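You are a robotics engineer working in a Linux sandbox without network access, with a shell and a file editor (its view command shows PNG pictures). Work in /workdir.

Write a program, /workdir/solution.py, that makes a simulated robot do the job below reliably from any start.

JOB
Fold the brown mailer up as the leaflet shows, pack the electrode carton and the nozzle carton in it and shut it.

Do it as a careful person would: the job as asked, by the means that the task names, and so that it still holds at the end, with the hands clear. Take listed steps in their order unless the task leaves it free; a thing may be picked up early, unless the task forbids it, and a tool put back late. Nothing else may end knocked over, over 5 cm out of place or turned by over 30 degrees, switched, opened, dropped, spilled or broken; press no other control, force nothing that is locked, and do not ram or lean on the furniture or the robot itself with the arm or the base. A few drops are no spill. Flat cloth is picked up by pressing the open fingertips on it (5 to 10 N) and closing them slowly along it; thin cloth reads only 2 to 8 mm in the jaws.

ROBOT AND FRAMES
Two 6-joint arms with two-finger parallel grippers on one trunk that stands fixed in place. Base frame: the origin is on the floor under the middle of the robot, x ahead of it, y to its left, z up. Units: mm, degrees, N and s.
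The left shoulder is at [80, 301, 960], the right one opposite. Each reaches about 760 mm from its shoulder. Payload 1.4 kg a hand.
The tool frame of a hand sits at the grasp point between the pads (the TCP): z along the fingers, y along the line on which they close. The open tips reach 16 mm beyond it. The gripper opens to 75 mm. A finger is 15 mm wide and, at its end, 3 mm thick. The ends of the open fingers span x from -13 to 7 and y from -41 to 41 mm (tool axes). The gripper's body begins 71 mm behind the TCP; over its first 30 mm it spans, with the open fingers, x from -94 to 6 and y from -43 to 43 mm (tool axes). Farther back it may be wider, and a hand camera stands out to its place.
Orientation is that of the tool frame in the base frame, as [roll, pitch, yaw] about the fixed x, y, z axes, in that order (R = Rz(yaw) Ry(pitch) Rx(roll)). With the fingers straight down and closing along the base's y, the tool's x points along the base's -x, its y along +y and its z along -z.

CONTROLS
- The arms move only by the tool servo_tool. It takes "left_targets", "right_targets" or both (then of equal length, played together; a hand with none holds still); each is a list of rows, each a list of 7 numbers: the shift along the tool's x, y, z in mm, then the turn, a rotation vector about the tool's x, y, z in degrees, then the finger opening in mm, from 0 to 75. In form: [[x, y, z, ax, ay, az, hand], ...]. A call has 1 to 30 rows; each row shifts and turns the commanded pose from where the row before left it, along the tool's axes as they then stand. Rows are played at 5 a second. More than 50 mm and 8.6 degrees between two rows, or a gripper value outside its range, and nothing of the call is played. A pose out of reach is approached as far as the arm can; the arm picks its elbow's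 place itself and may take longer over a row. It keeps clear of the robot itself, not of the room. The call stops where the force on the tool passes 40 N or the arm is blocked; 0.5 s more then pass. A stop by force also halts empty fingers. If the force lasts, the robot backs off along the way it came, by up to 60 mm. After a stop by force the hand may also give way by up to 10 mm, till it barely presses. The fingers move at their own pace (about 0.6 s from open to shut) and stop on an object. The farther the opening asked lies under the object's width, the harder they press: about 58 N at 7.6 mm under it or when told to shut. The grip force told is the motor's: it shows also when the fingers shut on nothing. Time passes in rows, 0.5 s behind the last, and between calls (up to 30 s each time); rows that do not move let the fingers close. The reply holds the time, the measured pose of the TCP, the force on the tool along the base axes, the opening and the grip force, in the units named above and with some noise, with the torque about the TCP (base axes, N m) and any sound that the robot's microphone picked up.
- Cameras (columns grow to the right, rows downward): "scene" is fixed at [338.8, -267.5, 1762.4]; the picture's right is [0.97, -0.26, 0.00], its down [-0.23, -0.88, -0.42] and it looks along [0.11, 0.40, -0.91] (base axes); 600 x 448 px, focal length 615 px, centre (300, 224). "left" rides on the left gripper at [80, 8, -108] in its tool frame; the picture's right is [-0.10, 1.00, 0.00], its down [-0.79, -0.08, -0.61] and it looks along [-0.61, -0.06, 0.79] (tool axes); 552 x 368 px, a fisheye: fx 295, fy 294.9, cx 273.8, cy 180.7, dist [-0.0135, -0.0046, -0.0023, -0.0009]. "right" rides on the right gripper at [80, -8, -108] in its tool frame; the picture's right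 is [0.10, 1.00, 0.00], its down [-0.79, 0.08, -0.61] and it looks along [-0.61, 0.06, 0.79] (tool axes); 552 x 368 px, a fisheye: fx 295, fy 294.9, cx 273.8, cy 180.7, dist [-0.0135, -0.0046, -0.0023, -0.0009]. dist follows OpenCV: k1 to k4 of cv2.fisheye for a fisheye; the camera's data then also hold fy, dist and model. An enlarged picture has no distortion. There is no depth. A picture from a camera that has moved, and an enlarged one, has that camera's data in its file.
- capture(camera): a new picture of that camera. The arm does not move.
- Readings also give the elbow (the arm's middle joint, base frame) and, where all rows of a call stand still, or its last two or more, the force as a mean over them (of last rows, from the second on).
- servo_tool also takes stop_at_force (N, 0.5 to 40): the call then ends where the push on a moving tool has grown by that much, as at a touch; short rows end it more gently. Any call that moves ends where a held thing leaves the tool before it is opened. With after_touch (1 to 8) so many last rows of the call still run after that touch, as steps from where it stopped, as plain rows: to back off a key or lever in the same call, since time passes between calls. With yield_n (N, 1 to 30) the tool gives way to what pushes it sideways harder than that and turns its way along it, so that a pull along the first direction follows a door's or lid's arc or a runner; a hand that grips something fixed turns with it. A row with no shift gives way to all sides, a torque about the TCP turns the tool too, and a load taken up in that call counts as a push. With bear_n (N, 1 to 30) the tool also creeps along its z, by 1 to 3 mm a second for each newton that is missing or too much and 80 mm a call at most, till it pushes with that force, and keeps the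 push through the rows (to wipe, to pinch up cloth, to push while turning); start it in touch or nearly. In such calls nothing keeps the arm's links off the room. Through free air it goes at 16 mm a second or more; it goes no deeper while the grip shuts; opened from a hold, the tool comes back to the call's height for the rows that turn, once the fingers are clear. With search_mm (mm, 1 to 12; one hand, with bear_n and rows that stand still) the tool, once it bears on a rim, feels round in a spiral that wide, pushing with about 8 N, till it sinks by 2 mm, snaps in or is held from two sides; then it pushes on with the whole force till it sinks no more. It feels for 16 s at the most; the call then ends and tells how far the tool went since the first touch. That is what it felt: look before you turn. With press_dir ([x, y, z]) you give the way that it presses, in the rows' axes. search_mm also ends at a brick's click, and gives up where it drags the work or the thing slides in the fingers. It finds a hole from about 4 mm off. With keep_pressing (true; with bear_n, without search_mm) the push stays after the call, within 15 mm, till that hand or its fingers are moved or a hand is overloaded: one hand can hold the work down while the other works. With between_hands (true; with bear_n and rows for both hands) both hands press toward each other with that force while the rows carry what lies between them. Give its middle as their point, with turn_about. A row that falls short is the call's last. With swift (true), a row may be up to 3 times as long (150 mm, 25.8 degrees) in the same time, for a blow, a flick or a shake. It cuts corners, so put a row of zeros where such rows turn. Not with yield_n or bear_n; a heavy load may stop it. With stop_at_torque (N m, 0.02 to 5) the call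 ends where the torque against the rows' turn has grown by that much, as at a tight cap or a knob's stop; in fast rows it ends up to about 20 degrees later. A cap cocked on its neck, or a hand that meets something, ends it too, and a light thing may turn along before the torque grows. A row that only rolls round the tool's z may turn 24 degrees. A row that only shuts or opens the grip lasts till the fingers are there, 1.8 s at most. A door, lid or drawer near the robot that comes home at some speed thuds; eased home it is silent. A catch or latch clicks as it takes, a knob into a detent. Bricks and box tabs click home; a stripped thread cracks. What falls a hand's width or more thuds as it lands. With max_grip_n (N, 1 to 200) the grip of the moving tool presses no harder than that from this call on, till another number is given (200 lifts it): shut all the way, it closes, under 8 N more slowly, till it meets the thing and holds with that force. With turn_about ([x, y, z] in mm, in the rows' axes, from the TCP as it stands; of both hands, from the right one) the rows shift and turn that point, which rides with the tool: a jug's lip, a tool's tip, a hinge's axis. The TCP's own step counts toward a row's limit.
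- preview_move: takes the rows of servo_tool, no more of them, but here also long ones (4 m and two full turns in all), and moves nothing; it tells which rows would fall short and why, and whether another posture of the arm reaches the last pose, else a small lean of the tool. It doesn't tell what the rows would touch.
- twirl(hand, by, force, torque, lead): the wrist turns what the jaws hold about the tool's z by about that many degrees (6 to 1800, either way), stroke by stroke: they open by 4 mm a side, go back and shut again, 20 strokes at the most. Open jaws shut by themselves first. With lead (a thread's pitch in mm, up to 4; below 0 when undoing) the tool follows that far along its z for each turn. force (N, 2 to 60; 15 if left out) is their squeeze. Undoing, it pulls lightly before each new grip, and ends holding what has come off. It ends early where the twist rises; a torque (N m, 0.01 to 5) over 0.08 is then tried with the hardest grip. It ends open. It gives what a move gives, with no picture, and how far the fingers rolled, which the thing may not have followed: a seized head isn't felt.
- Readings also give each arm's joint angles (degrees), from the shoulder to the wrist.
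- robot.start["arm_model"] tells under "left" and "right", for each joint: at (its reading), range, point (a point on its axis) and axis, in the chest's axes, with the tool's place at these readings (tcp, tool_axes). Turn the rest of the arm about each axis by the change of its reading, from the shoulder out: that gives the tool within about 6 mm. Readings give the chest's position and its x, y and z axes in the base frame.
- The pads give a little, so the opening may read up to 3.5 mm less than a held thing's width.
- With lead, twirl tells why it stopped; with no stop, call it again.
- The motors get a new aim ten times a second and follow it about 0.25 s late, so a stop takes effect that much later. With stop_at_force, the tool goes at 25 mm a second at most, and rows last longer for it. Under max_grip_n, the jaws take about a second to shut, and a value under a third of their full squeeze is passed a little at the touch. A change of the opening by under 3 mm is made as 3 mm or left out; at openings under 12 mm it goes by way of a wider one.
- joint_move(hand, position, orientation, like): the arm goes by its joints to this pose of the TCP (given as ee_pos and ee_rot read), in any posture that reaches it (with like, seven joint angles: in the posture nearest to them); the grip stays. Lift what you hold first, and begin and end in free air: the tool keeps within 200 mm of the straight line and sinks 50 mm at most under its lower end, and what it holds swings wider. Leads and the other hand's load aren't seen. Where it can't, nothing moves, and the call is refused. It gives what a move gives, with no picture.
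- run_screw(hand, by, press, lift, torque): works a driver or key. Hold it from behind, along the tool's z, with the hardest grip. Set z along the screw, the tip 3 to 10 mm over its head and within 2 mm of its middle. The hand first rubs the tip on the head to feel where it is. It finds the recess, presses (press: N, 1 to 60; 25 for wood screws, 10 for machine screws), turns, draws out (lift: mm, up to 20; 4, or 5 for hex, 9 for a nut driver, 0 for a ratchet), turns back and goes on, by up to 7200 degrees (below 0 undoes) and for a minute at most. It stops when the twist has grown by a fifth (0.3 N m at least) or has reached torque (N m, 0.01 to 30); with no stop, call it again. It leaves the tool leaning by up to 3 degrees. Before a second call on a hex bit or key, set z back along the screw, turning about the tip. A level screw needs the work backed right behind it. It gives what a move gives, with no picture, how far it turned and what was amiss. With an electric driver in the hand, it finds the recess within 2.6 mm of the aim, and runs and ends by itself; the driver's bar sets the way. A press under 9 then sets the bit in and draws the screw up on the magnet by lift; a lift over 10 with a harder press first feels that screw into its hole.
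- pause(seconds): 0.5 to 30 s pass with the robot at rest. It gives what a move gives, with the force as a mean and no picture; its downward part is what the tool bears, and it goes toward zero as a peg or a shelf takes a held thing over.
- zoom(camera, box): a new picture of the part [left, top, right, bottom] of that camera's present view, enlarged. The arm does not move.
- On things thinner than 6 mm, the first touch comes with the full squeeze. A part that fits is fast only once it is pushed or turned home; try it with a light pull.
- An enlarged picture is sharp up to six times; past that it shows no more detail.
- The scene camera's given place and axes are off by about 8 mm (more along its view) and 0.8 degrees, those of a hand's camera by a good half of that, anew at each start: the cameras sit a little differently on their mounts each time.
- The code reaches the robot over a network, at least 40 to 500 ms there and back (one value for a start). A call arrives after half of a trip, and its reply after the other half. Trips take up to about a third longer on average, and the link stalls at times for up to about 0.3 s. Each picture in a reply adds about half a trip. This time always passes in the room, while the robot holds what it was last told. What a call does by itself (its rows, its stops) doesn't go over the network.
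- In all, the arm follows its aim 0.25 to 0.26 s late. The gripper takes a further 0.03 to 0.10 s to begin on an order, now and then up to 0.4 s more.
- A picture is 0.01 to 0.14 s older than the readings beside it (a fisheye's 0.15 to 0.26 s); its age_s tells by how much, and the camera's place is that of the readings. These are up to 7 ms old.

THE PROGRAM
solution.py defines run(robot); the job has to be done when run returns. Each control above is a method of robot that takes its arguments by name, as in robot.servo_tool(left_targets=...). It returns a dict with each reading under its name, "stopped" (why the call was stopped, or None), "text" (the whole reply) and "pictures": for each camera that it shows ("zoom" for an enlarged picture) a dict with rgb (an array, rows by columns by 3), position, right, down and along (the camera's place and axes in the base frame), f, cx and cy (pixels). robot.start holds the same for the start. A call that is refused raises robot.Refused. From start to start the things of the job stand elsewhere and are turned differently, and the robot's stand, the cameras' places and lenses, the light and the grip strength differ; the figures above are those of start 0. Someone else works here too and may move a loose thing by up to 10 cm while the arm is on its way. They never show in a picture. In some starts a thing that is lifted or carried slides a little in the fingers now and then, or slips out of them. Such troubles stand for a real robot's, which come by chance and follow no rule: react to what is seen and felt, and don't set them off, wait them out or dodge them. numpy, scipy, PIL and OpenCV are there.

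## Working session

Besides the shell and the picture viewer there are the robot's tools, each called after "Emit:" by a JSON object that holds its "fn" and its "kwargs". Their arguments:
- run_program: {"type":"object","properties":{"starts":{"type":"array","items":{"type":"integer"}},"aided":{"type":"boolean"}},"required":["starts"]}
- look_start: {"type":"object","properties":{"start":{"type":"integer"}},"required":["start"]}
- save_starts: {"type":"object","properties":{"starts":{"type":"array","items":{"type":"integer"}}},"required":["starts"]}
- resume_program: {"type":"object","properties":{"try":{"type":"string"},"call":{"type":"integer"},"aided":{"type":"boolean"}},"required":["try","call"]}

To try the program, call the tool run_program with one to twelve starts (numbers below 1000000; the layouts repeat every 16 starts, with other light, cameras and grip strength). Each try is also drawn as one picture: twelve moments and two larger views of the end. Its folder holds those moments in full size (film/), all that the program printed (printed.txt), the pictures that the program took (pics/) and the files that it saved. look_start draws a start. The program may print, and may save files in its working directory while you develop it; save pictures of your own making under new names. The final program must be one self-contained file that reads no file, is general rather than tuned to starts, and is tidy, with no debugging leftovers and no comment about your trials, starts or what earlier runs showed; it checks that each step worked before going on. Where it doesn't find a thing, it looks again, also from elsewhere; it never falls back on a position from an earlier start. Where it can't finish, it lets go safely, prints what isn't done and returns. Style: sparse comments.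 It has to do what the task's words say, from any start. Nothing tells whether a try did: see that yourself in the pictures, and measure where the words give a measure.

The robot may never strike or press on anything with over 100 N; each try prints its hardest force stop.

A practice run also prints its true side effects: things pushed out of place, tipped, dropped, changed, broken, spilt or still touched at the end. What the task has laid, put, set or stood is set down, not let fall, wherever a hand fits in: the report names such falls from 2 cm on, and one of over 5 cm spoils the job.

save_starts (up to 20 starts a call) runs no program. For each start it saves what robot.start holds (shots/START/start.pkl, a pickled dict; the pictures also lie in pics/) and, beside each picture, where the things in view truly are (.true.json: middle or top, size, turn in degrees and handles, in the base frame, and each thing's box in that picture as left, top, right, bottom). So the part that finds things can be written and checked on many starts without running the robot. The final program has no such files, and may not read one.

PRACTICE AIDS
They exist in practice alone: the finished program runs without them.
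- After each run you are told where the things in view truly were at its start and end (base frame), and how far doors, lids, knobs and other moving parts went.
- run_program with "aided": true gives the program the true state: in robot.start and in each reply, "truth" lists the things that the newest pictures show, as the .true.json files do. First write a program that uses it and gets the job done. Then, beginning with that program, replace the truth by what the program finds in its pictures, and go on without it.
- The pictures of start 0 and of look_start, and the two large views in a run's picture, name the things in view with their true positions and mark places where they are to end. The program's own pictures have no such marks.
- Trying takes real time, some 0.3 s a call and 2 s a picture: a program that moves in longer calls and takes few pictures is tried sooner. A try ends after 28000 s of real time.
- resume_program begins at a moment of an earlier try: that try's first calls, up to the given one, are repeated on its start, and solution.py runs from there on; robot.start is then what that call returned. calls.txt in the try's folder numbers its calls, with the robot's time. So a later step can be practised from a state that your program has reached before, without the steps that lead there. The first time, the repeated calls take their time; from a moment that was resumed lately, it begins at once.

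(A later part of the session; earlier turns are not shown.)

View /workdir/v/m.png

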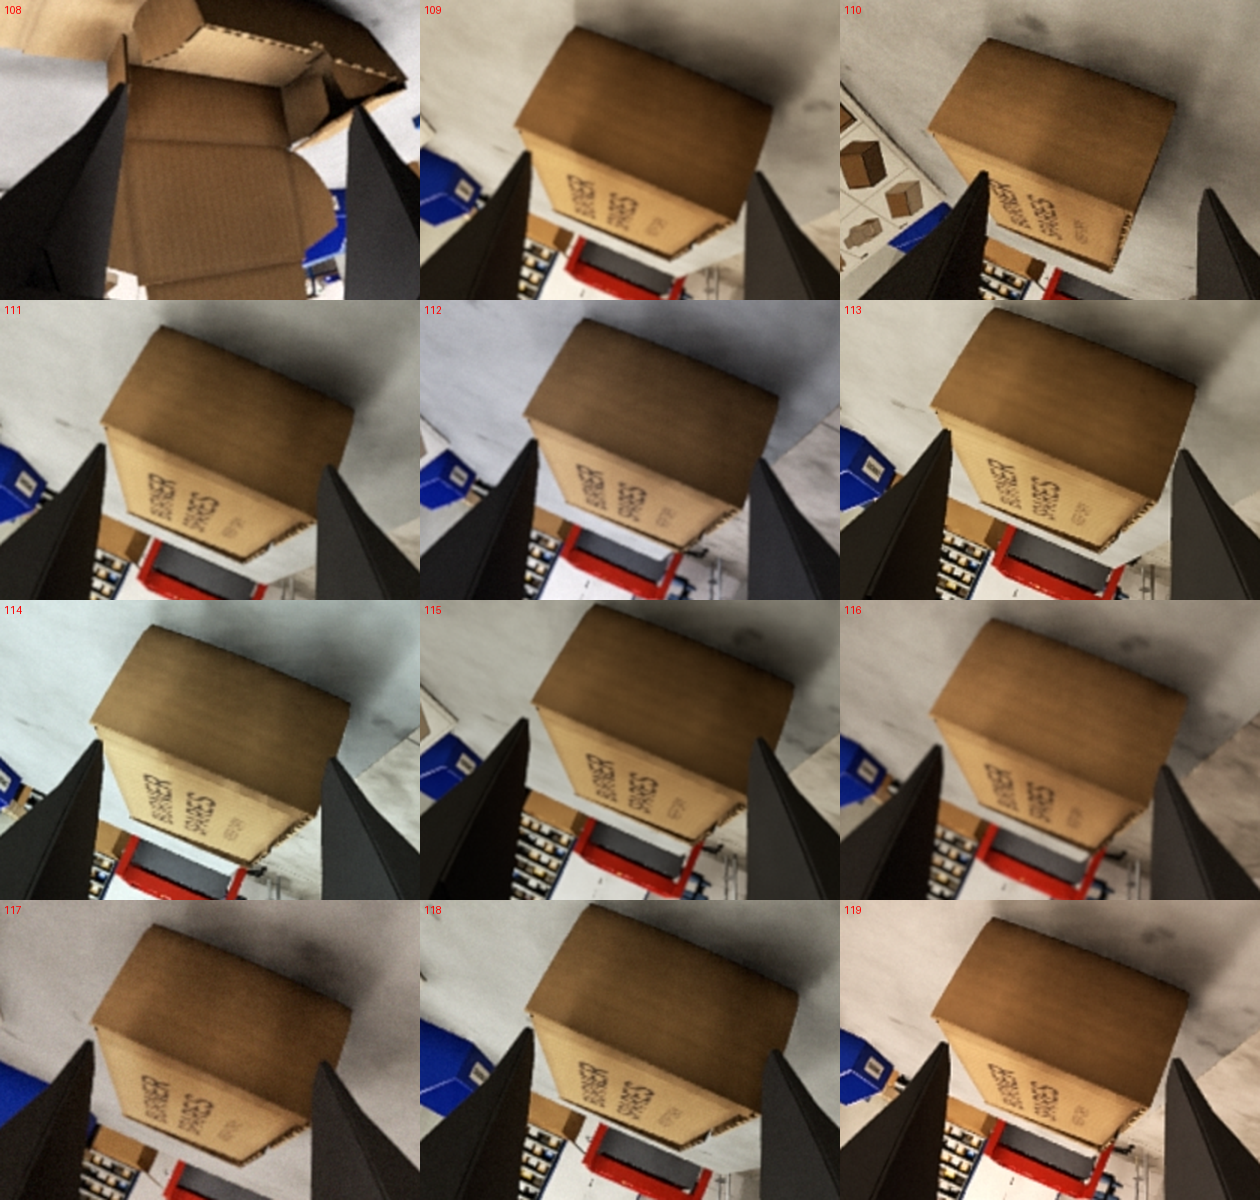

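```bash
cd /workdir && cmp solution.py sol_095.py && echo same && wc -l solution.py src/*.py && ls runs/095 runs/095/* | head -60
```

```text
same
  1980 solution.py
   418 src/bench.py
    49 src/cam.py
   116 src/eyes.py
   570 src/fold.py
   131 src/kin.py
   255 src/rig.py
   329 src/see.py
   152 src/shapes.py
  4000 totalls: cannot access 'runs/095': No such file or directory
ls: cannot access 'runs/095/*': No such file or directory
```

```bash
cd /workdir && cat src/fold.py
```

```text
from bench import *

LOCKED = {'outer': 90, 'top': 82, 'inner': 98, 'front ear': 89, 'back ear': 89}

# Rolling a side flap: its rise and curl, the fingertip's place on it, the hand's lean and tilt, the fingers' spread, their push.
CURL = np.array([(3, 22, 38, 54, 5, 0, 0), (15, 25, 32, 58, 10, 0, 0), (40, 26, 32, 58, 20, 0, 0.5), (68, 28, 32, 45, 26, 0, 1),
                 (88, 50, 32, 22, 28, 0, 1.5), (90, 60, 33, 20, 28, 1.6, 1.5), (90, 90, 36, 20, 28, 1.35, 1),
                 (90, 110, 38, 18, 28, 1, 2), (90, 135, 42, 8, 26, 1, 2)])


def spring(length, angle):
    """The moment (N mm) of a crease of this length that is bent this far for the first time."""
    return 1.5 * length * np.radians(0.46 * angle + 3)


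class Folder(Bench):
    """The steps of the leaflet."""

    home = None

    def lift_edge(self, hand, hinge, out, camera, length, top, lean, follow, push, tilt=0):
        """One pad comes down on the table, bears on a flat flap's edge and takes it up by friction."""
        rig, grip = self.rig, 7.3 / sin(lean)
        pad = (0.5, np.sign(slanted(out, 0, camera)[:, 1] @ out) * grip / 2, TIP)

        def at(angle, gap, push, press):
            along = cos(angle) * out + sin(angle) * UP
            return self.way(slanted(out, lean - follow * angle, camera, tilt), np.r_[hinge, 0.5] + (length + gap) * along,
                            grip, pad, -push * along - press * UP)

        self.approach(hand, at(0, 7, 0, 0))
        rig.move(hand, [at(0, 7, 0, -8), at(0, 7, 0, 6)], step=10, hold=1); self.show('down', hand, pad)
        press = 6 + np.clip(8 - rig.force(hand)[2], -5, 6)
        rig.move(hand, [at(0, 7, 0, press), at(0, 0, 14, press)], step=7, hold=1); self.show('edge', hand, pad)
        rise = [at(a, 0, np.interp(a, (0, 8), (14, push)), 0) for a in np.linspace(0, top, 19)[1:]]
        rig.move(hand, [at(0, 0, 14, press - 5)] + rise, step=20, hold=3); self.show('up', hand, pad)
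        rig.move(hand, [at(0.8 * top, 0, 6, 0), at(0.5 * top, 0, 2, 0), at(0.45 * top, 12, 0, 0)], step=12); self.show('off', hand, pad)

    def raise_edge(self, hand, names, point, *args):
        """Lifts a flap's edge till it stays high enough for fingertips to pass under. names: its panels, inner first."""
        for attempt in range(7):
            height = apply(panel_frames(np.eye(4), self.folds)[names[-1]], (*point, 0))[2]
            print('edge at', round(height, 1))
            if height >= 10:
                return
            self.lift_edge(hand, *args)
            self.folds[names[0]] = max(self.folds.get(names[0], 0), 4)
            self.look([hand], moved=2.5, loose={name: 12 if len(names) == 1 else 6 for name in names}, least=0.5)
        raise Trouble(f'the {names[-1]} flap does not come up')

    def raise_front(self, lean, follow):
        self.raise_edge('right', ('front',), (25, -111), (25, -51.5), -Y, -X, 59.5, 42, lean, follow, 16)

    def loosen_front(self):
        self.hold_down('left', (22, 28), slanted(Y, 50, -X), -5 * Y)
        self.raise_front(6, 0.7)
        self.let_go('left', (0, 25, 50))

    def push_wall(self, hand, name, out, lead, top):
        """Shut fingertips lift a wall from behind, crease it nearly flat and let it come back upright."""
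        rig = self.rig

        def at(angle, gap=0.0, load=1.0):
            axes = slanted(out, np.interp(angle, (25, 40, 90, 140, 170), lead), -X)
            return self.behind(name, {name: angle}, (18, out[1] * 98.5), axes, gap, load * spring(170, angle) / 47)

        rig.move(hand, [at(a) for a in (*range(34, 147, 8), *range(150, top + 1, 4))], step=9, hold=2); self.show('top', hand); self.show('top', OTHER[hand])
        rig.robot.pause(seconds=6)
        rig.move(hand, [at(a, load=max(0, a - 100) / 65) for a in range(top - 2, 85, -10)] + [at(88, 8, 0)], step=12); self.show('off', hand)
        self.folds.update({name: 94, f'left {name} ear': -40, f'right {name} ear': -40})
        self.let_go(hand, 25 * out + 15 * UP)

    def back_wall(self):
        rig, (left, right) = self.rig, HANDS
        self.hold_down(right, (18, -22), slanted(-Y, 50, -X))
        self.raise_edge(left, ('back', 'lid', 'tuck'), (18, 262), (18, 51.5), Y, -X, 210.7, 35, 6, 0.8, 9)

        def under(y, z, lean):
            return self.way(slanted(Y, lean, -X), (18, 51.5 + y, z), 0)

        self.approach(left, under(224, 7, 52), back=(0, 5, 12))
        rig.move(left, [under(224, 7, 52), under(194, 7, 52)], step=12); self.show('in', left)
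        rig.move(left, [under(186, 35, 62), under(170, 75, 72), under(143, 110, 74)], step=12); self.show('lift', left)
        rig.move(left, [under(128, 88, 74), under(88, 52, 73)], step=12, hold=1); self.show('half', left)
        rig.move(left, [under(102 * cos(a), 102 * sin(a), 70) for a in range(40, 91, 10)], step=12, hold=3); self.show('arc', left)
        rig.move(left, [under(102 * cos(a), 102 * sin(a), 70) for a in range(80, 39, -10)] + [under(50, 20, 70)], step=16); self.show('deep', left)

        self.push_wall(left, 'back', Y, (70, 70, 55, 40, 25), 162)
        self.let_go(right, (0, -20, 50))
        self.folds.update(lid=-2, tuck=0)
        self.park(left)
        self.look([right])

    def front_wall(self):
        rig, (left, right) = self.rig, HANDS
        axes, upright = slanted(-Y, 54, -X), slanted(-Y, 1, -X, 16)
        self.approach(right, self.way(slanted(-Y, 16, -X), (25, -175, 30), 0))
        self.approach(left, self.way(upright, (18, -25, 5), 0))
        self.hold_down(left, (18, 20), upright, -5 * Y, 19)
        self.folds['back'] = 85
        self.raise_front(16, 0)
        self.approach(right, self.way(axes, (18, -122, 6), 0), back=(0, -5, 12))
        rig.move(right, [self.way(axes, (18, y, 6), 0) for y in (-122, -96)], step=9, hold=1); self.show('in', right)
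        self.push_wall(right, 'front', -Y, (56, 58, 56, 58, 61), 158)
        self.let_go(left, (0, -15, 70))
        self.park(right)
        self.look([left])

    def carry(self, hand, poses):
        """Takes the mailer by its front wall through these poses."""
        rig, angle = self.rig, self.folds['front']
        wall = panel_frames(np.eye(4), self.folds)['front']

        def ease(axes, point):
            held = inv(self.pose) @ self.way(axes, point, 0).pose
            return min(rig.ease({hand: Way(frame(None, 30 * UP) @ pose @ held, 0)}) for pose in [self.pose] + poses)

        axes, point = max(((slanted(-Y, 84 - angle, -X, tilt), apply(wall, (x, -89, CARD / 2)))
                           for tilt in (0, 10, 20) for x in (-25, -45, -62)), key=lambda option: ease(*option))
        print('carry', point, ease(axes, point))
        self.approach(hand, self.way(axes, point, 34), back=-38 * axes[:, 2])
        rig.move(hand, [self.way(axes, point, 34)], hold=1)
        rig.move(hand, [self.way(axes, point, 0)], hold=2, max_grip_n=30); self.show('pinch', hand)
        held = inv(self.pose) @ rig.pose(hand)
        rig.move(hand, [Way(frame(None, 3 * UP) @ pose @ held, 0) for pose in [self.pose] + poses], step=15, turn=5); self.show('carried', hand)
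        rig.move(hand, [Way(poses[-1] @ held, 0)], hold=1)
        rig.settle({hand: Way(poses[-1] @ held, 0)}, (1, 1, 0))
        self.pose = planar(*(rig.pose(hand) @ inv(held))[:2, 3], yaw_of(rig.pose(hand) @ inv(held)))
        rig.move(hand, [Way(self.pose @ held, 30)], hold=2, max_grip_n=200); self.show('set', hand)
        self.let_go(hand, -45 * axes[:, 2])

    def recentre(self):
        """Once it has its long walls, the mailer is kept with its lid away from the robot, where the hands reach both ends."""
        for _ in range(3):
            off = inv(self.home) @ self.pose
            if np.linalg.norm(off[:2, 3]) < 16 and abs(yaw_of(off)) < 6:
                return
            self.withdraw()
            self.carry('left', [between(self.pose, self.home, 0.5), self.home])
            self.look(['left'], BOX_SIGHT, moved=8)
        raise Trouble('the mailer cannot be brought into place')

    def turn_round(self):
        low = self.fixtures[(self.fixtures[:, 2] == TABLE) & (abs(self.fixtures[:, 1]) < 170), 0]
        self.home = planar(np.clip(low.min(initial=900) - 170, 385, 395), 0, -90)
        self.recentre()

    def hold_floor(self, s):
        """The hand opposite to the end s bears on the floor."""
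        self.hold_down(END[-s], (-40 * s, -5), stance(205, 28, 195, s))

    def release_floor(self, s):
        self.let_go(END[-s], (-30 * s, 0, 70))
        self.park(END[-s])

    def ear(self, s, wall):
        rig, hand, name = self.rig, END[s], f'{END[s]} {wall} ear'
        first, last, y = {'back': ((-15, 52, -120), (-40, 52, -135), 1), 'front': ((0, 35, -130), (20, 35, -145), -1)}[wall]

        def at(angle, gap=0.0, load=1.0, height=None):
            axes = stance(*(first + np.subtract(last, first) * angle / 135), s)
            height = height or np.interp(angle, (-20, 30, 85, 148), (20, 32, 34, 11))
            return self.behind(name, {name: angle, wall: np.interp(angle, (0, 90), (self.folds[wall], 90))},
                               (120 * s, (51.5 + height) * y), axes, gap, load * spring(54, max(0, angle)) / 35)

        self.hold_floor(s)
        begin = int(self.folds.get(name, 0))
        gap = 12 - 0.2 * min(0, begin)
        self.approach(hand, at(begin, gap, 0), back=(30 * s, 0, 12))
        rig.move(hand, [at(begin, gap, 0)] + [at(a) for a in range(begin, 147, 12)] + [at(148)], step=10, hold=15); self.show('top', hand)
        rig.move(hand, [at(a, 0, max(0, a - 85) / 60, 10) for a in range(145, 80, -15)] + [at(78, 8, 0, 12)], step=12); self.show('off', hand)
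        self.folds.update({name: 85, wall: 83})
        self.let_go(hand, (25 * s, 0, 15))
        if (s, wall) == (1, 'front'):
            self.release_floor(s)
        self.look([hand], moved=3)

    def square_up(self, s):
        """Sets the back wall upright: while it leans out, its ear stands too high for the side flap to curl over it."""
        def at(gap, push=0.0):
            return self.behind('back', {'back': 90}, (60 * s, 96), stance(12, 60, 265, s), gap, push)

        self.approach(END[s], at(18), back=(15 * s, 3, 10))
        self.rig.move(END[s], [at(18), at(0, 4)], step=8, hold=3); self.show('square', END[s])
        self.rig.move(END[s], [at(14)]); self.show('squared', END[s])
        self.folds['back'] = 89
        self.let_go(END[s], (30 * s, 5, 20))

    def side(self, s):
        """One fingertip lifts the side flap and curls it over the ears while the other keeps its outer wall up."""
        hand = END[s]
        panels = [f'{hand} {name}' for name in ('outer', 'top', 'inner')]
        self.hold_floor(s)
        if self.folds['back'] < 88:
            self.square_up(s)
        if self.folds.get(panels[1], 0) + self.folds.get(panels[2], 0) > 55:
            self.roll_again(s)
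        else:
            self.raise_edge(hand, panels, (212 * s, -28), (88.3 * s, -28), s * X, -Y, 123.4, 34, 7, 0, 11, 16)
            axes = slanted(s * X, 54, -Y, 5)
            self.approach(hand, self.way(axes, (222 * s, -8, 5.5), 0), back=(5 * s, 0, 12))
            self.rig.move(hand, [self.way(axes, (x * s, -8, 5.5), 0) for x in (222, 195)], step=9); self.show('in', hand)
            self.roll(s, CURL)
        self.lock(s)
        self.park(hand)
        self.release_floor(s)
        self.look([END[-s]], BOX_SIGHT)

    def roll(self, s, keys):
        rig, hand, out = self.rig, END[s], s * X
        outer, top, inner = (f'{hand} {name}' for name in ('outer', 'top', 'inner'))
        first = np.sign(slanted(out, 0, -Y)[:, 1] @ -out)

        def at(rise, curl, far, lean, tilt, spread, push):
            panel = panel_frames(np.eye(4), {outer: rise, top: curl / 2, inner: curl / 2})[inner]
            tip = apply(panel, (s * (154 + far), -8, -1))
            grip = spread * max(0, 90 - s * tip[0]) / cos(lean)
            force = -push * out - 2 * sin(min(curl, 90)) * UP
            return self.way(slanted(out, lean, -Y, tilt), tip, grip, (0.5, first * (grip / 2 + 2 * (curl < 60)), TIP - 1), force)

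        rig.move(hand, [at(*(a + (b - a) * f)) for a, b in zip(keys, keys[1:]) for f in np.linspace(0, 1, 6)[1:]], step=15); self.show('rolled', hand)

    def roll_again(self, s):
        """Brings a side flap that has sprung back, but is curled, between the fingers and over the ears again."""
        hand, outer = END[s], f'{END[s]} outer'
        first = np.sign(slanted(s * X, 0, -Y)[:, 1] @ (s * X))

        def at(rise, gap=0.0):
            lean, tilt, grip = (np.interp(rise, (10, 50, 90), values) for values in ((58, 52, 25), (10, 20, 28), (75, 72, 62)))
            tip = apply(panel_frames(np.eye(4), {outer: rise})[outer], (138 * s, -8, -1 - gap))
            return self.way(slanted(s * X, lean, -Y, tilt), np.maximum(tip, (-999, -999, 3)), grip, (0.5, first * grip / 2, TIP - 1), -sin(rise) * 2 * s * X)

        rise = self.folds[outer]
        self.approach(hand, at(rise, 9), back=(35 * s, 0, 18))
        self.rig.move(hand, [at(rise, 9)] + [at(a) for a in np.linspace(rise, 90, 8)], step=10, hold=1); self.show('raised', hand)
        self.roll(s, CURL[-3:])

    def pinch(self, hand, way, force):
        """Shuts the fingers on a wall lightly enough for them to slide. If the jaws overshoot, they begin again."""
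        for _ in range(7):
            self.rig.move(hand, [Way(way.pose, 12.5)], hold=2, max_grip_n=200)
            self.rig.move(hand, [way], hold=6, max_grip_n=force); self.show('pinch', hand)
            if self.rig.squeeze(hand) < force + 8:
                return

    def lock(self, s):
        """Pinches the double wall shut and slides down it, which drags the inner wall along till its tab clicks."""
        rig, hand = self.rig, END[s]

        def at(x, z, grip, press=0.0):
            return self.way(slanted(s * X, np.interp(x, (72, 82), (5, 0)), -Y, 24), (x * s, -5, z), grip, force=-press * UP)

        rig.move(hand, [at(72, 12, 40), at(77, 12, 28)], step=6, hold=1); self.show('deep', hand)
        rig.move(hand, [at(80, 13, 24), at(82, 13, 20), at(83, 14, 16), at(84, 14, 12.5)], step=4)
        for top in (14, 32, 32):
            self.pinch(hand, at(84, top, 0), 19)
            z, step = top, 1
            while step >= 1 and z > 4 and not rig.clicks and rig.width(hand) > 7.4 and self.where(hand)[2] > 4.6:
                z -= step
                rig.move(hand, [at(85, z, 0, 20)], step=2.5, hold=1); self.show('press', hand)
                step = min(4, (33 - np.linalg.norm(rig.force(hand))) / 2.5)
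            if rig.clicks or rig.width(hand) < 7.4:
                break
            rig.move(hand, [at(85, 6, 0)] + [at(85, 6, 12)] * 2 + [at(84, 32, 12)], step=8); self.show('again', hand)
            if rig.clicks:
                # A tab that catches only as the fingers let go is not all the way home yet.
                rig.clicks = 0
                break
        self.folds.update({f'{hand} {name}': angle for name, angle in LOCKED.items()}, front=89, back=89)
< truncated lines 270-300 >
...[:3, 3] - self.pose[:3, 3]) < 6:
            self.pose = before
        goal = self.pose @ frame(rot(X, lean), (0, y, CARD + clear + width / 2 * abs(sin(lean))))

        def over(pose, z, grip, press=0.0):
            return Way(frame(None, z * UP) @ pose @ held, grip, -press * UP)

        far = apply(inv(self.pose), start[:3, 3])[0]
        near = np.sign(far) * 195
        passes = [(max(far, near, key=abs), 0, 25), (near, 0, 25), (0.9 * near, 0, 78), (0, y / 3, 78)]
        self.bear(name, [over(start, 22, 0)] + [over(self.pose @ frame(rot(X, lean), at), 0, 0) for at in passes], step=30, turn=8); self.show('over', hand)
        self.bear(name, [over(goal, 20, 0)])
        extra = rig.settle({hand: over(goal, 20, 0)}, within=1.5)[hand]; self.show('in', hand)
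        goal = frame(None, extra) @ goal
        rig.move(hand, [over(goal, 0, 0, 0 if clear else 2)], step=8, hold=1); self.show('put', hand)
        rig.move(hand, [over(goal, 0, width + 5)], hold=2, max_grip_n=200); self.show('open', hand)
        rig.move(hand, [Way(goal @ held @ frame(None, (0, 0, -z)), grip) for z, grip in ((22, width + 5), (30, 0))], step=8, hold=2); self.show('up', hand)

    def nudge(self, hand):
        """The fingers spread between the back wall and the carton, which so moves toward the front."""
        axes = slanted(-Y, 20, -SIDE[hand] * X, 10)
        spread = [(36 - g / 4.5, 10 + g / 8, g) for g in range(12, 37, 4)]
        path = [(26, 38, 0), (36, 11, 0), (36, 10, 0), *spread, spread[-1], spread[-1]]
        if self.where(hand)[2] > 60:
            self.approach(hand, self.way(axes, (0, 10, 55), 0))
        self.rig.move(hand, [self.way(axes, (0, y, z), grip) for y, z, grip in path], step=8); self.show('nudged', hand)
        self.rig.move(hand, [self.way(axes, (0, y, z), 20) for y, z in ((27, 15), (27, 16), (27, 17), (0, 85))], step=14)

    def shove(self, out, near):
        """Astride a wall, the fingers slide down it and spread, which moves a carton off that wall."""
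        s = int(out[0] or np.sign(near[0]))
        spot, shut, thick, camera = ((84 * s, np.clip(near[1], -20, 20)), 0, 9, -Y) if out[0] else ((22 * s, -51.5), 3, 3, s * X)

        def at(z, gap):
            return self.way(slanted(out, 0, camera, np.interp(spot[1], (-5, 20), (22, 37))), (*spot, z), thick + gap if gap else shut)

        self.park()
        self.approach(END[s], at(45, 20), back=(0, 0, 30))
        self.rig.move(END[s], [at(45, 20), at(40, 10)])
        self.pinch(END[s], at(40, 0), 3)
        self.rig.move(END[s], [at(11, 0)], step=6, hold=1); self.show('wedge', END[s])
        self.rig.move(END[s], [at(11, gap) for gap in (9, 12, 16)], hold=2, max_grip_n=200); self.show('shoved', END[s])
        self.rig.move(END[s], [at(11, 10), at(85, 10)])

    def contents(self, hand):
        """The cartons that show through the mailer's mouth: points on each, and how sure their places are."""
        views, found = self.look([hand], TOP_SIGHT).views, {}
        mouth = apply(self.pose, shell(-79, 79, -50, 50, 60, 60, 25))
        for view in views:
            within = cv2.fillConvexPoly(0 * view.open, cv2.convexHull(view.project(mouth).round().astype(np.int32)), 1)
            for image in (view.open, *view.colours.values()):
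                image *= within
        for name, (colour, size, _) in CARTONS.items():
            pose, score = max((find_carton(view, colour, size, apply(self.pose, CARD * UP), 60) for view in views), key=lambda f: f[1])
            self.show_found(name, [(pose, score)])
            if score > 0.3:
                found[name] = carton_points(name, inv(self.pose) @ pose), score
        return found

    def pack(self, name):
        """Puts a carton in, clear of where the next one, the wings and the tuck flap come down."""
        hand = CARTONS[name][2]
        if name in self.cartons or name not in self.contents(hand):
            self.park()
            if name not in self.ready:
                self.set_aside(name)
            self.ready.remove(name)
            if name == 'electrode':
                self.put_in(name, 3, 6, 11)
                self.nudge(hand)
            else:
                self.put_in(name, 26, 9, 16, 8)
                self.let_go(hand, (0, -25, 60))
        for _ in range(3):
            found = self.contents(hand)
            if name not in found:
                raise Trouble(f'the {name} carton is not in the mailer')
            points = np.concatenate([np.zeros((1, 3))] + [points for points, score in found.values() if score > 0.6])
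            out, limit = max(((-Y, 44), (X, 69), (-X, 69)), key=lambda wall: (points @ wall[0]).max() - wall[1])
            if (points @ out).max() > limit:
                self.shove(out, points[points @ out > (points @ out).max() - 5].mean(0))
            elif name == 'electrode' and points[:, 1].max() > 7:
                self.nudge(hand)
            else:
                return

    def on_tuck(self, s, lid, tuck, grip=0.0, force=None):
        """The hand at the end s pinches the tuck flap from its free edge."""
        panel = panel_frames(np.eye(4), {**self.folds, 'lid': lid, 'tuck': tuck})['tuck']
        axes = panel[:3, :3] @ aim(-cos(33) * Y - sin(33) * s * X, s * X)
        return self.way(axes, apply(panel, (32 * s, 226, CARD / 2)), grip, force=force)

    def wing(self, s):
        rig, hand, holder, name = self.rig, END[s], END[-s], f'{END[s]} wing'
        lid = self.folds['lid']
        upright = max(self.folds['tuck'], 90 - self.folds['back'] - lid)
        self.park()
        self.approach(holder, self.on_tuck(-s, lid, upright, 36), back=(-25 * s, 0, 45))
        rig.move(holder, [self.on_tuck(-s, lid, upright, 36)], hold=1)
        rig.move(holder, [self.on_tuck(-s, lid, upright, 0)], hold=3, max_grip_n=200); self.show('pinch', holder)
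        rig.move(holder, [self.on_tuck(-s, 12, 0, 0, -9 * UP)], step=6, hold=1); self.show('hold', holder)
        self.folds.update(lid=12, tuck=0)

        def at(angle, gap=0.0, load=1.0):
            axes = stance(*np.add((2, 58, -70), np.multiply((-32, 10, -40), angle / 150)), s)
            return self.behind(name, {name: angle}, (110 * s, 170), axes, gap, load * spring(91, max(60, angle)) / 33)

        def both(ways):
            return {hand: ways, holder: [self.on_tuck(-s, 12, 0, 0, -9 * UP - way.force @ self.pose[:3, :3] * 0.7) for way in ways]}

        self.approach(hand, at(0, 12, 0), back=(30 * s, 5, 10))
        rig.together(both([at(0, 12, 0)] + [at(a) for a in range(0, 61, 12)]), step=10); self.show('60', hand)
        rig.together(both([at(a) for a in range(72, 145, 12)] + [at(148)]), step=10, hold=4); self.show('top', hand); self.show('top', holder)
        rig.robot.pause(seconds=6)
        rig.together(both([at(a, 0, max(0, a - 85) / 60) for a in range(145, 80, -15)] + [at(75, 10, 0)]), step=12); self.show('off', hand)
        self.folds[name] = 91
        self.let_go(hand, (25 * s, 0, 10))

    def drop_tuck(self, s, lid, tuck):
        hand = END[s]
        self.rig.move(hand, [self.on_tuck(s, lid, tuck)], step=5)
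        self.rig.move(hand, [self.on_tuck(s, lid, tuck, 34)], hold=2); self.show('open', hand)
        self.folds.update(lid=lid, tuck=tuck)
        self.let_go(hand, -55 * (inv(self.pose) @ self.rig.pose(hand))[:3, 2])

    def bend_tuck(self, s):
        """One hand holds the front wall while the other, which has the tuck flap, turns it over."""
        rig, hand, holder = self.rig, END[s], END[-s]
        axes = slanted(-Y, 0, -s * X, 48)

        def wall(grip, force=0 * UP):
            return self.way(axes, (-41 * s, -52, 44), grip, force=force)

        rig.move(hand, [self.on_tuck(s, 0, 0, 0, -4 * UP)], step=6)
        self.folds['lid'] = 0
        self.approach(holder, wall(28), back=(-22 * s, 0, 26))
        rig.move(holder, [wall(28)], hold=1)
        rig.move(holder, [wall(0)], hold=3, max_grip_n=200)
        rig.move(holder, [wall(0, -8 * UP - 1.5 * Y)], step=5); self.show('wall', holder)
        for lid, tuck in ((-8, 30), (-16, 60), (-23, 85), (-27, 102)):
            rig.move(hand, [self.on_tuck(s, lid, tuck, 0, 2.5 * Y - 3 * UP)], step=10, turn=4, hold=1); self.show('bend', hand)
        rig.move(hand, [self.on_tuck(s, -12, 75), self.on_tuck(s, -4, 60)], step=10, turn=4); self.show('back', hand)
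        rig.move(holder, [wall(0), wall(28)], hold=2)
        self.let_go(holder, (-35 * s, -5, 32))
        self.park(holder)
        self.drop_tuck(s, 8, 54)
        self.folds.update(lid=3, tuck=51)

    def close(self, s):
        """One hand backs the mailer. The other, astride the tuck flap's crease, curls the flap and leads it inside."""
        rig, hand, backer = self.rig, END[s], END[-s]
        lid, rest, ahead = self.folds['lid'], 53, np.zeros(3)

        def pad(side, lean, point, grip, force):
            axes = slanted(-Y, lean, s * X, 32)
            return self.way(axes, point, grip, (0.5, side * np.sign(axes[1, 1]) * grip / 2, TIP - 1), force)

        def at(lid, tuck, gap=0.0):
            panels = panel_frames(np.eye(4), {'back': 90, 'lid': lid, 'tuck': tuck})
            flap = panels['tuck']
            front = apply(flap, (0, 241, -gap))
            across = apply(panels['lid'], (0, 178, np.interp(lid, (44, 51), (-3, 0)))) - front
            lean = max(np.degrees(np.arcsin(unit(across)[2])), np.interp(lid, (0, 44), (8, -5)))
            load = np.clip((tuck - rest) / (102 - rest), 0, 1) * spring(146, max(tuck, 102)) / 31
            drag = np.interp(lid, (44, 60), (1, 3)) - load * (0.31 + cos(tuck))
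            return pad(-1, lean, front + ahead, np.linalg.norm(across), (load * flap[:3, 2] + drag * flap[:3, 1]) * (not gap))

        def down(lid, lean, grip, press):
            panel = panel_frames(np.eye(4), {'back': 90, 'lid': lid})['lid']
            return pad(1, lean, apply(panel, (0, 178, -3)), grip, -press * UP)

        def backing(way, gap=0.0):
            push = max(0, way.force @ self.pose[:3, 1])
            return self.behind('back', {'back': 90}, (0, 94), stance(168, 60, 275, s), gap, push)

        def both(ways, gap=0.0):
            return {hand: ways, backer: [backing(way, gap) for way in ways]}

        entered = lid > 65
        first = down(lid - 8, 16, 75, 0) if entered else at(lid, rest, 8)
        self.park()
        self.approach(backer, backing(first, 12), back=(-15 * s, 3, 10))
        self.approach(hand, first, back=(0, 0, 15))
        extra = rig.follow(both([first], 3), step=8)
        if not entered:
            extra = rig.follow(both([at(a, rest + 4) for a in np.linspace(lid, 44, 9)]), extra, step=8); self.show('half', hand); self.show('half', backer)
            for tuck in (72, 88, 102, 114):
                extra = rig.follow(both([at(44, tuck - 7), at(44, tuck)]), extra, step=5); self.show('curl', hand)
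            self.folds.update(lid=49, tuck=108)
            pose = self.pose
            self.look(HANDS, loose={'lid': 6, 'tuck': 10}, least=0.4)
            self.pose = pose
            if self.folds['lid'] < 38:
                raise Trouble('the lid does not come down')
            ahead += np.clip((111 - self.folds['tuck']) / 2.2, -4, 7) * np.array([0, 0.9, -0.4])
            early = np.clip(self.folds['lid'] - 52, 0, 8)
            for lid, tuck in ((52, 114), (60, 113), (66, 111), (67, 110)):
                extra = rig.follow(both([at(lid - early, tuck)]), extra, step=5); self.show('enter', hand)
            extra = rig.follow(both([down(68, 24, 52, 3), down(70, 18, 66, 4), down(74, 18, 75, 4)]), extra, step=4); self.show('free', hand)
        extra = rig.follow(both([down(82, 16, 75, 6)], 2), extra, step=4); self.show('down', hand)
        extra = rig.follow(both([down(90, 16, 75, 9)], 4), extra, step=4); self.show('down', hand)
        extra = rig.follow(both([down(90, 16, 75, 14)], 12), extra, step=4); self.show('down', hand)
        self.folds.update(lid=91, tuck=88)
        self.let_go(backer, (-30 * s, 10, 25)); self.show('off', hand)
        self.let_go(hand, (0, -10, 55)); self.show('off', hand)
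        self.look([hand], END_SIGHT)

    def first_wing(self):
        self.wing(1)
        self.drop_tuck(-1, 5, 0)
        self.look(['right'], BOX_SIGHT)

    def wing_and_tuck(self):
        self.wing(-1)
        self.park('left')
        self.bend_tuck(1)
        self.look(['right'], BOX_SIGHT)

    def steps(self):
        """What is to be done, the folds that it leaves, and how."""
        return [('finding the mailer', {}, self.get_bearings),
                *((f'moving the {name} carton aside', {}, self.set_aside, name) for name in CARTONS),
                ('laying the mailer out', {}, self.lay_out),
                ('lifting the front flap', {}, self.loosen_front),
                ('the back wall', {'back': 94}, self.back_wall),
                ('the front wall', {'front': 94}, self.front_wall),
                ('turning the mailer', {}, self.turn_round),
                *((f'the {END[s]} {wall} ear', {f'{END[s]} {wall} ear': 85}, self.ear, s, wall) for s in (1, -1) for wall in ('back', 'front')),
                *(step for s in (-1, 1) for step in (
                    (f'the {END[s]} side wall', {f'{END[s]} {name}': angle for name, angle in LOCKED.items()}, self.side, s),
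                    (f'the {END[s]} tab', {}, self.press_ridge, s))),
                *((f'packing the {name} carton', {}, self.pack, name) for name in CARTONS),
                ('the right wing', {'right wing': 91}, self.first_wing),
                ('the left wing and the tuck flap', {'left wing': 91, 'tuck': 51}, self.wing_and_tuck),
                ('shutting the lid', {'lid': 91, 'tuck': 88}, self.close, 1)]

    def achieve(self, folds, step, *args):
        """Repeats a step, with a fresh look in between, till it has gone through and the pictures show its folds."""
        def made():
            return all(self.folds[name] > angle - 10 for name, angle in folds.items())

        for _ in range(4):
            try:
                if self.home is not None and self.folds['lid'] < 20:
                    self.recentre()
                step(*args)
                if made():
                    return
                trouble = Trouble('the card has sprung back')
            except (Trouble, ValueError) as error:
                trouble = error
            print(f'Looking again: {trouble}.')
            self.folds.update(folds)
            self.withdraw() if self.edge is None else self.regain()
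            if folds and made():
                return
        raise trouble


def run(robot):
    folder = Folder(Rig(robot))
    steps = folder.steps()
    try:
        while steps:
            folder.achieve(*steps[0][1:])
            del steps[0]
        print('The mailer is folded, packed and shut.')
    except (Trouble, ValueError) as trouble:
        print(f'Giving up: {trouble}. Not done:', ', '.join(step[0] for step in steps) + '.')
    with contextlib.suppress(Trouble):
        folder.withdraw()
```

```bash
cd /workdir && ls; ls -d */ ; ls runs* | tail; cat dev/ends.py; cat dev/lab.py
```

```text
dev
geo.py
mont.py
old
pics
rect.py
runs
shots
sol_095.py
solution.py
src
src_0150
src_076
src_080
src_094
start0
v
dev/
old/
pics/
runs/
shots/
src/
src_0150/
src_076/
src_080/
src_094/
start0/
v/
095_start110
095_start111
095_start112
095_start113
095_start114
095_start115
095_start116
095_start117
095_start118
095_start119
import sys,glob,json,numpy as np
from PIL import Image,ImageDraw
run=sys.argv[1]; D=sorted(glob.glob(f'/workdir/runs/{run}_start*'),key=lambda d:int(d.split('start')[1])); W,H=420,300
M=Image.new('RGB',(W*3,H*((len(D)+2)//3)))
for i,d in enumerate(D):
    f=sorted(glob.glob(d+'/pics/*_right.png'),key=lambda p:int(p.split('/')[-1].split('_')[0]))[-1]; im=Image.open(f).convert('RGB')
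    a=np.array(im).astype(int); m=(a[...,0]>a[...,2]*1.7)&(a[...,0]>70); m[:20]=0
    from scipy import ndimage as N
    l,n=N.label(N.binary_closing(m,iterations=4)); k=1+np.argmax([ (l==j).sum()*np.exp(-np.hypot(*(np.array(N.center_of_mass(l==j))-(184,276)))/90) for j in range(1,n+1)]); cy,cx=N.center_of_mass(l==k)
    M.paste(im.crop((cx-140,cy-100,cx+140,cy+100)).resize((W,H),Image.LANCZOS),(i%3*W,i//3*H)); ImageDraw.Draw(M).text((i%3*W+4,i//3*H+4),d.split('start')[1],fill=(255,0,0))
M.save('/workdir/v/m.png')
import sys,pickle,os,glob,traceback,time
sys.path.insert(0,'/workdir/src')
from fold import *
np.set_printoptions(precision=1,suppress=True,linewidth=170)
def tname(n): return n[13:].replace(' wall top',' top').replace(' wall','').replace('lid wing','wing').replace('tuck flap','tuck').replace('lid tuck','tuck').replace('lid flap','tuck')
def angles(T): return {tname(t['name']):round(t['now'],1) for t in T if 'now' in t}
def thing(T,name): return next((t for t in T if t['name']==name),None)
PIV={'front':(0,-51.5),'back':(0,51.5),'left outer':(-88.2,0),'right outer':(88.2,0)}
def true_pose(T):
    m=thing(T,'brown mailer')
    if not m: return None
    A=[(0,0)]; B=[m['centre'][:2]]
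    for t in T:
        if 'pivot' in t and tname(t['name']) in PIV: A.append(PIV[tname(t['name'])]); B.append(t['pivot'][:2])
    A,B=np.array(A,float),np.array(B,float); a,b=A-A.mean(0),B-B.mean(0); w=60**2
    yaw=np.degrees(np.arctan2((a[:,0]*b[:,1]-a[:,1]*b[:,0]).sum()+w*sin(m['yaw']),(a*b).sum()+w*cos(m['yaw'])))
    return planar(*(B.mean(0)-rot(UP,yaw)[:2,:2]@A.mean(0)),yaw)
def ab(k): return k.replace('left ','L').replace('right ','R').replace('front ear','fe').replace('back ear','be')
def lean(r): return {k:v for k,v in r.items() if k!='pictures'}
class Count:
    def __init__(s,robot,n=0): s.r=robot; s.n=n; s.start=robot.start; s.Refused=robot.Refused; s.truth={}
    def __getattr__(s,k):
        f=getattr(s.r,k)
        def g(**a):
            r=f(**a); s.n+=1; J=s.__dict__.get('J')
            if k not in('capture','zoom'): s.truth={}
            s.truth.update({t['name']:t for t in r.get('truth',[])})
            if J is not None and type(s.r).__name__!='Fake':
                with open('states.pkl','ab') as fh: pickle.dump(J.state(lean(r if 'left_ee_pos' in r else J.rig.last)),fh)
            return r
        return g
class Lab(Folder):
    G=np.eye(4); abort=[]
    def state(s,last): return dict(arms=s.rig.arms,pose=s.pose,folds=s.folds,n=s.rig.robot.n,checked=s.checked,home=s.home,seen=s.seen,last=last,x=s.eyes.x,casts=s.eyes.casts,cartons=s.cartons,G=s.G,edge=s.edge,foot=s.fixtures[s.fixtures[:,2]==TABLE].astype('i2'))
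    def T(s): return list(s.rig.robot.truth.values())
    def show(s,tag,h,off=TIPS):
        r=s.rig.last; T=r.get('truth',[]); m=thing(T,'brown mailer'); a=angles(T)
        ch={ab(k):v for k,v in a.items() if abs(v-s.seen.get(k,0))>.9}; s.seen.update({k:v for k,v in a.items() if ab(k) in ch})
        P=''
        if m: d=inv(s.pose)@s.G@true_pose(T); P='%d,%d/%d/%d'%(*d[:2,3].round(),round(yaw_of(d)),m['tilt'])
        extra=[f'{k}={v}' for k,v in r.items() if 'sound' in k or 'heard' in k or 'click' in k]
        print(s.rig.robot.n,tag,h[0],s.where(h,off).round().astype(int),(s.rig.force(h)@s.pose[:3,:3]).round().astype(int),'g%.1f/%d'%(s.rig.width(h),s.rig.squeeze(h)),P if P!=s.seen.get('P') else '',' '.join(f'{k}={v}' for k,v in ch.items()),*extra); s.seen['P']=P
        key=sys._getframe(1).f_code.co_name+':'+tag
        if key+'/'+h[0] in s.abort: key+='/'+h[0]
        if key in s.abort: s.abort.remove(key); raise Trouble('ABORT '+key)
        if 'drop:'+tag in s.abort and key.startswith('put_in'): s.abort.remove('drop:'+tag); s.rig.move(h,[Way(s.rig.pose(h),60)],hold=3)
    def put_in(s,name,y,*a):
        if name=='electrode' and 'x' in s.abort:
            s.abort.remove('x'); pick=s.pick
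            def off(n,holds):
                p,h=pick(n,[h@frame(None,(13,0,0)) for h in holds]); return p@frame(None,(13,0,0)),h
            s.pick=off; Folder.put_in(s,name,y,*a); del s.pick
        else: Folder.put_in(s,name,y,*a)
    def nudge(s,h):
        if 'nonudge' in s.abort: s.abort.remove('nonudge'); return s.let_go(h,(0,-10,60))
        if 'far' not in s.abort: return Folder.nudge(s,h)
        s.abort.remove('far'); way=s.way; s.way=lambda ax,p,g,*a,**k: way(ax,np.add(p,(0,-3*(g>30),0)),g+7*(g>30),*a,**k); Folder.nudge(s,h); del s.way
    def dump(s,name,d):
        with open(name+'.pkl','ab') as fh: pickle.dump(d,fh)
    def survey(s,sights):
        v=Folder.survey(s,sights); s.eyes.take('scene'); P=true_pose(s.T())
        if P is not None: s.G=s.pose@inv(P)
        print(s.rig.robot.n,'SURVEY',len(v),len(s.eyes.sights),s.pose[:2,3],round(yaw_of(s.pose),1),'t',s.rig.last['t']); pickle.dump(dict(sights=s.eyes.sights,tips=s.eyes.tips,blanks=s.eyes.blanks,x=s.eyes.x),open('eyes.pkl','wb'))
        return v
    def views(s,*a):
        v=Folder.views(s,*a); s.kept=[(w.shot.picture,w.pose,w.shot.camera(s.eyes.errors(w.shot.name))[2],np.packbits(w.open>0),s.eyes.casts[w.shot.name],w.shot.name) for w in v]; return v
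    def look(s,hands=(),sight=None,moved=4.0,loose=(),least=.6):
        before=s.pose,dict(s.folds); checked=dict(s.checked); tag=sys._getframe(1).f_code.co_name; import bench
        def spy(*a): s.fit=fit_mailer(*a); return s.fit
        bench.fit_mailer=spy; s.fit=None
        try: return Folder.look(s,hands,sight,moved,loose,least)
        finally:
            if s.fit:
                fit=s.fit; T=s.T(); P=true_pose(T); A=angles(T); pose,F=fit.state(); txt=''
                s.dump('looks',dict(n=s.rig.robot.n,tag=tag,views=s.kept,before=before,checked=checked,loose=dict(loose),moved=moved,pose=None if P is None else s.G@P,folds=A,T=T,G=s.G))
                if P is not None: d=inv(s.G@P)@pose; txt='err %.1f,%.1f/%.1f'%(*d[:2,3],yaw_of(d))
                for k,v in A.items():
                    e=F.get(k,0)-v; b=s.folds.get(k,0)-v
                    if abs(e)>6 or abs(b)>6 or k in loose or abs(before[1].get(k,0)-checked.get(k,0))>25: txt+=f' {ab(k)}={v:.0f}'+(f'({e:+.0f})' if abs(e)>2 else '')
                print(s.rig.robot.n,'LOOK',tag,len(fit.views),'sup %.2f/%d'%(fit.support(),fit.met.sum()),txt,'t',round(s.rig.last['t']))
    def show_found(s,name,found):
        t=thing(s.T(),name+' carton'); c=apply(inv(s.pose)@s.G,t['centre']) if t else np.zeros(3)
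        if found[0][1]>.3 or abs(c[0])<80 and t: print('INSIDE',name,c.round(),t and (round(wrap(t['yaw']-yaw_of(s.pose),180)),t['tilt']),*['%s %.2f'%(((inv(s.pose)@p)[:2,3]-c[:2]).round(),sc) for p,sc in found])
    def spot_carton(s,name,view,*a):
        ok=Folder.spot_carton(s,name,view,*a); t=thing(s.T(),name+' carton'); txt=''
        if ok and t: d=inv(s.G@planar(*t['centre'][:2],t['yaw']))@s.cartons[name]; txt='%.1f,%.1f/%.0f'%(*d[:2,3],wrap(yaw_of(d),180))
        print(s.rig.robot.n,'SPOT',name,view.shot.name,ok,txt); return ok
    def drag(s,path,holds):
        print('DRAG',[(p[:2,3].round().tolist(),round(yaw_of(p))) for p in (path[0],path[-1])],[h[0].tolist() for h in holds.values()]); Folder.drag(s,path,holds)
    def cartons_now(s):
        for n in CARTONS:
            t=thing(s.T(),n+' carton')
            if t: print('CARTON',n,apply(inv(s.pose)@s.G,t['centre']),round(wrap(t['yaw']-yaw_of(s.pose),180)),t['tilt'])
def begin(robot,state=None,cls=Lab):
    robot=Count(robot,0)
    if state:
        fh=open(glob.glob(f'/workdir/runs/{state[0]:03d}_start{state[1]}')[0]+'/states.pkl','rb')
        while True:
            d=pickle.load(fh)
            if d['n']==state[2]: break
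        with contextlib.suppress(EOFError): d['arms']=pickle.load(fh)['arms']
        first=pickle.load(open(glob.glob(f'/workdir/runs/{state[0]:03d}_start{state[1]}')[0]+'/first.pkl','rb')); robot.start={**d['last'],'pictures':first}
    pickle.dump(robot.start['pictures'],open('first.pkl','wb'))
    J=cls(Rig(robot)); J.seen={}
    if state:
        J.rig.arms=d['arms']; [a.__dict__.setdefault('unsure',False) for a in d['arms'].values()]; J.pose=d['pose']; J.folds=d['folds']; robot.n=d['n']; J.seen=d['seen']; J.eyes.x=d['x']; J.eyes.casts=d['casts']; J.cartons=d['cartons']; J.G=d['G']; J.checked=d.get('checked',dict(d['folds'])); J.home=d.get('home'); J.ready=set(d['cartons']); J.edge=d['edge']
        J.fixtures=np.concatenate([d['foot']+np.array((0.25*z,0,z)) for z in range(0,251,25)])
        if d['last']['stopped']:
            for h in HANDS: J.rig.resync(h)
        if type(robot.r).__name__=='Fake': robot.r.place(J)
    robot.J=J
    if type(robot.r).__name__=='Fake': robot.r.J=J
    return J

def which(robot,runs):
    '''The (run, start, call) whose state robot.start is.'''
    for run,st,n in runs:
        fh=open(f'/workdir/runs/{run:03d}_start{st}/states.pkl','rb')
        while True:
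            d=pickle.load(fh)
            if d['n']==n: break
        if abs(d['last']['t']-robot.start['t'])<1.5 and np.allclose(d['last']['left_ee_pos'],robot.start['left_ee_pos'],atol=3) and np.allclose(d['last']['right_ee_pos'],robot.start['right_ee_pos'],atol=3): return run,st,n
    raise Exception('no state')
def start_number(robot):
    M={0: [453, 150], 1: [435, -82], 2: [494, 38], 3: [460, 28], 4: [472, 30], 5: [306, 29], 6: [417, -25], 7: [483, 33], 8: [318, 148], 9: [399, -125], 10: [491, 46], 11: [367, -92], 12: [420, 16], 13: [407, 25], 14: [374, 60], 15: [372, -27]}; m=thing(robot.start.get('truth',[]),'brown mailer')
    return m and min(M,key=lambda k: np.hypot(*np.subtract(M[k],m['centre'][:2])))
def attempt(robot,steps=slice(None),state=None,abort={}):
    out=sys.stdout; sys.stdout=open('log.txt','w',buffering=1); J=begin(robot,state); done='done'
    J.abort=list(abort.get(start_number(robot),())); print('ABORTS',J.abort)
    try:
        if callable(steps): steps(J)
        else:
            for k,(what,*step) in list(enumerate(J.steps()))[steps]:
                print('==',k,what,J.rig.robot.n); J.achieve(*step)
            J.withdraw()
    except Exception as e:
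        print(traceback.format_exc()); done=traceback.format_exc().strip().split('\n')[-1]
    sys.stdout=out; print(done,J.rig.robot.n,round(J.rig.last['t']),*[l for l in open('log.txt').read().split('\n') if l.startswith('Looking')])
    if state: print(open('log.txt').read()[-3500:])
```

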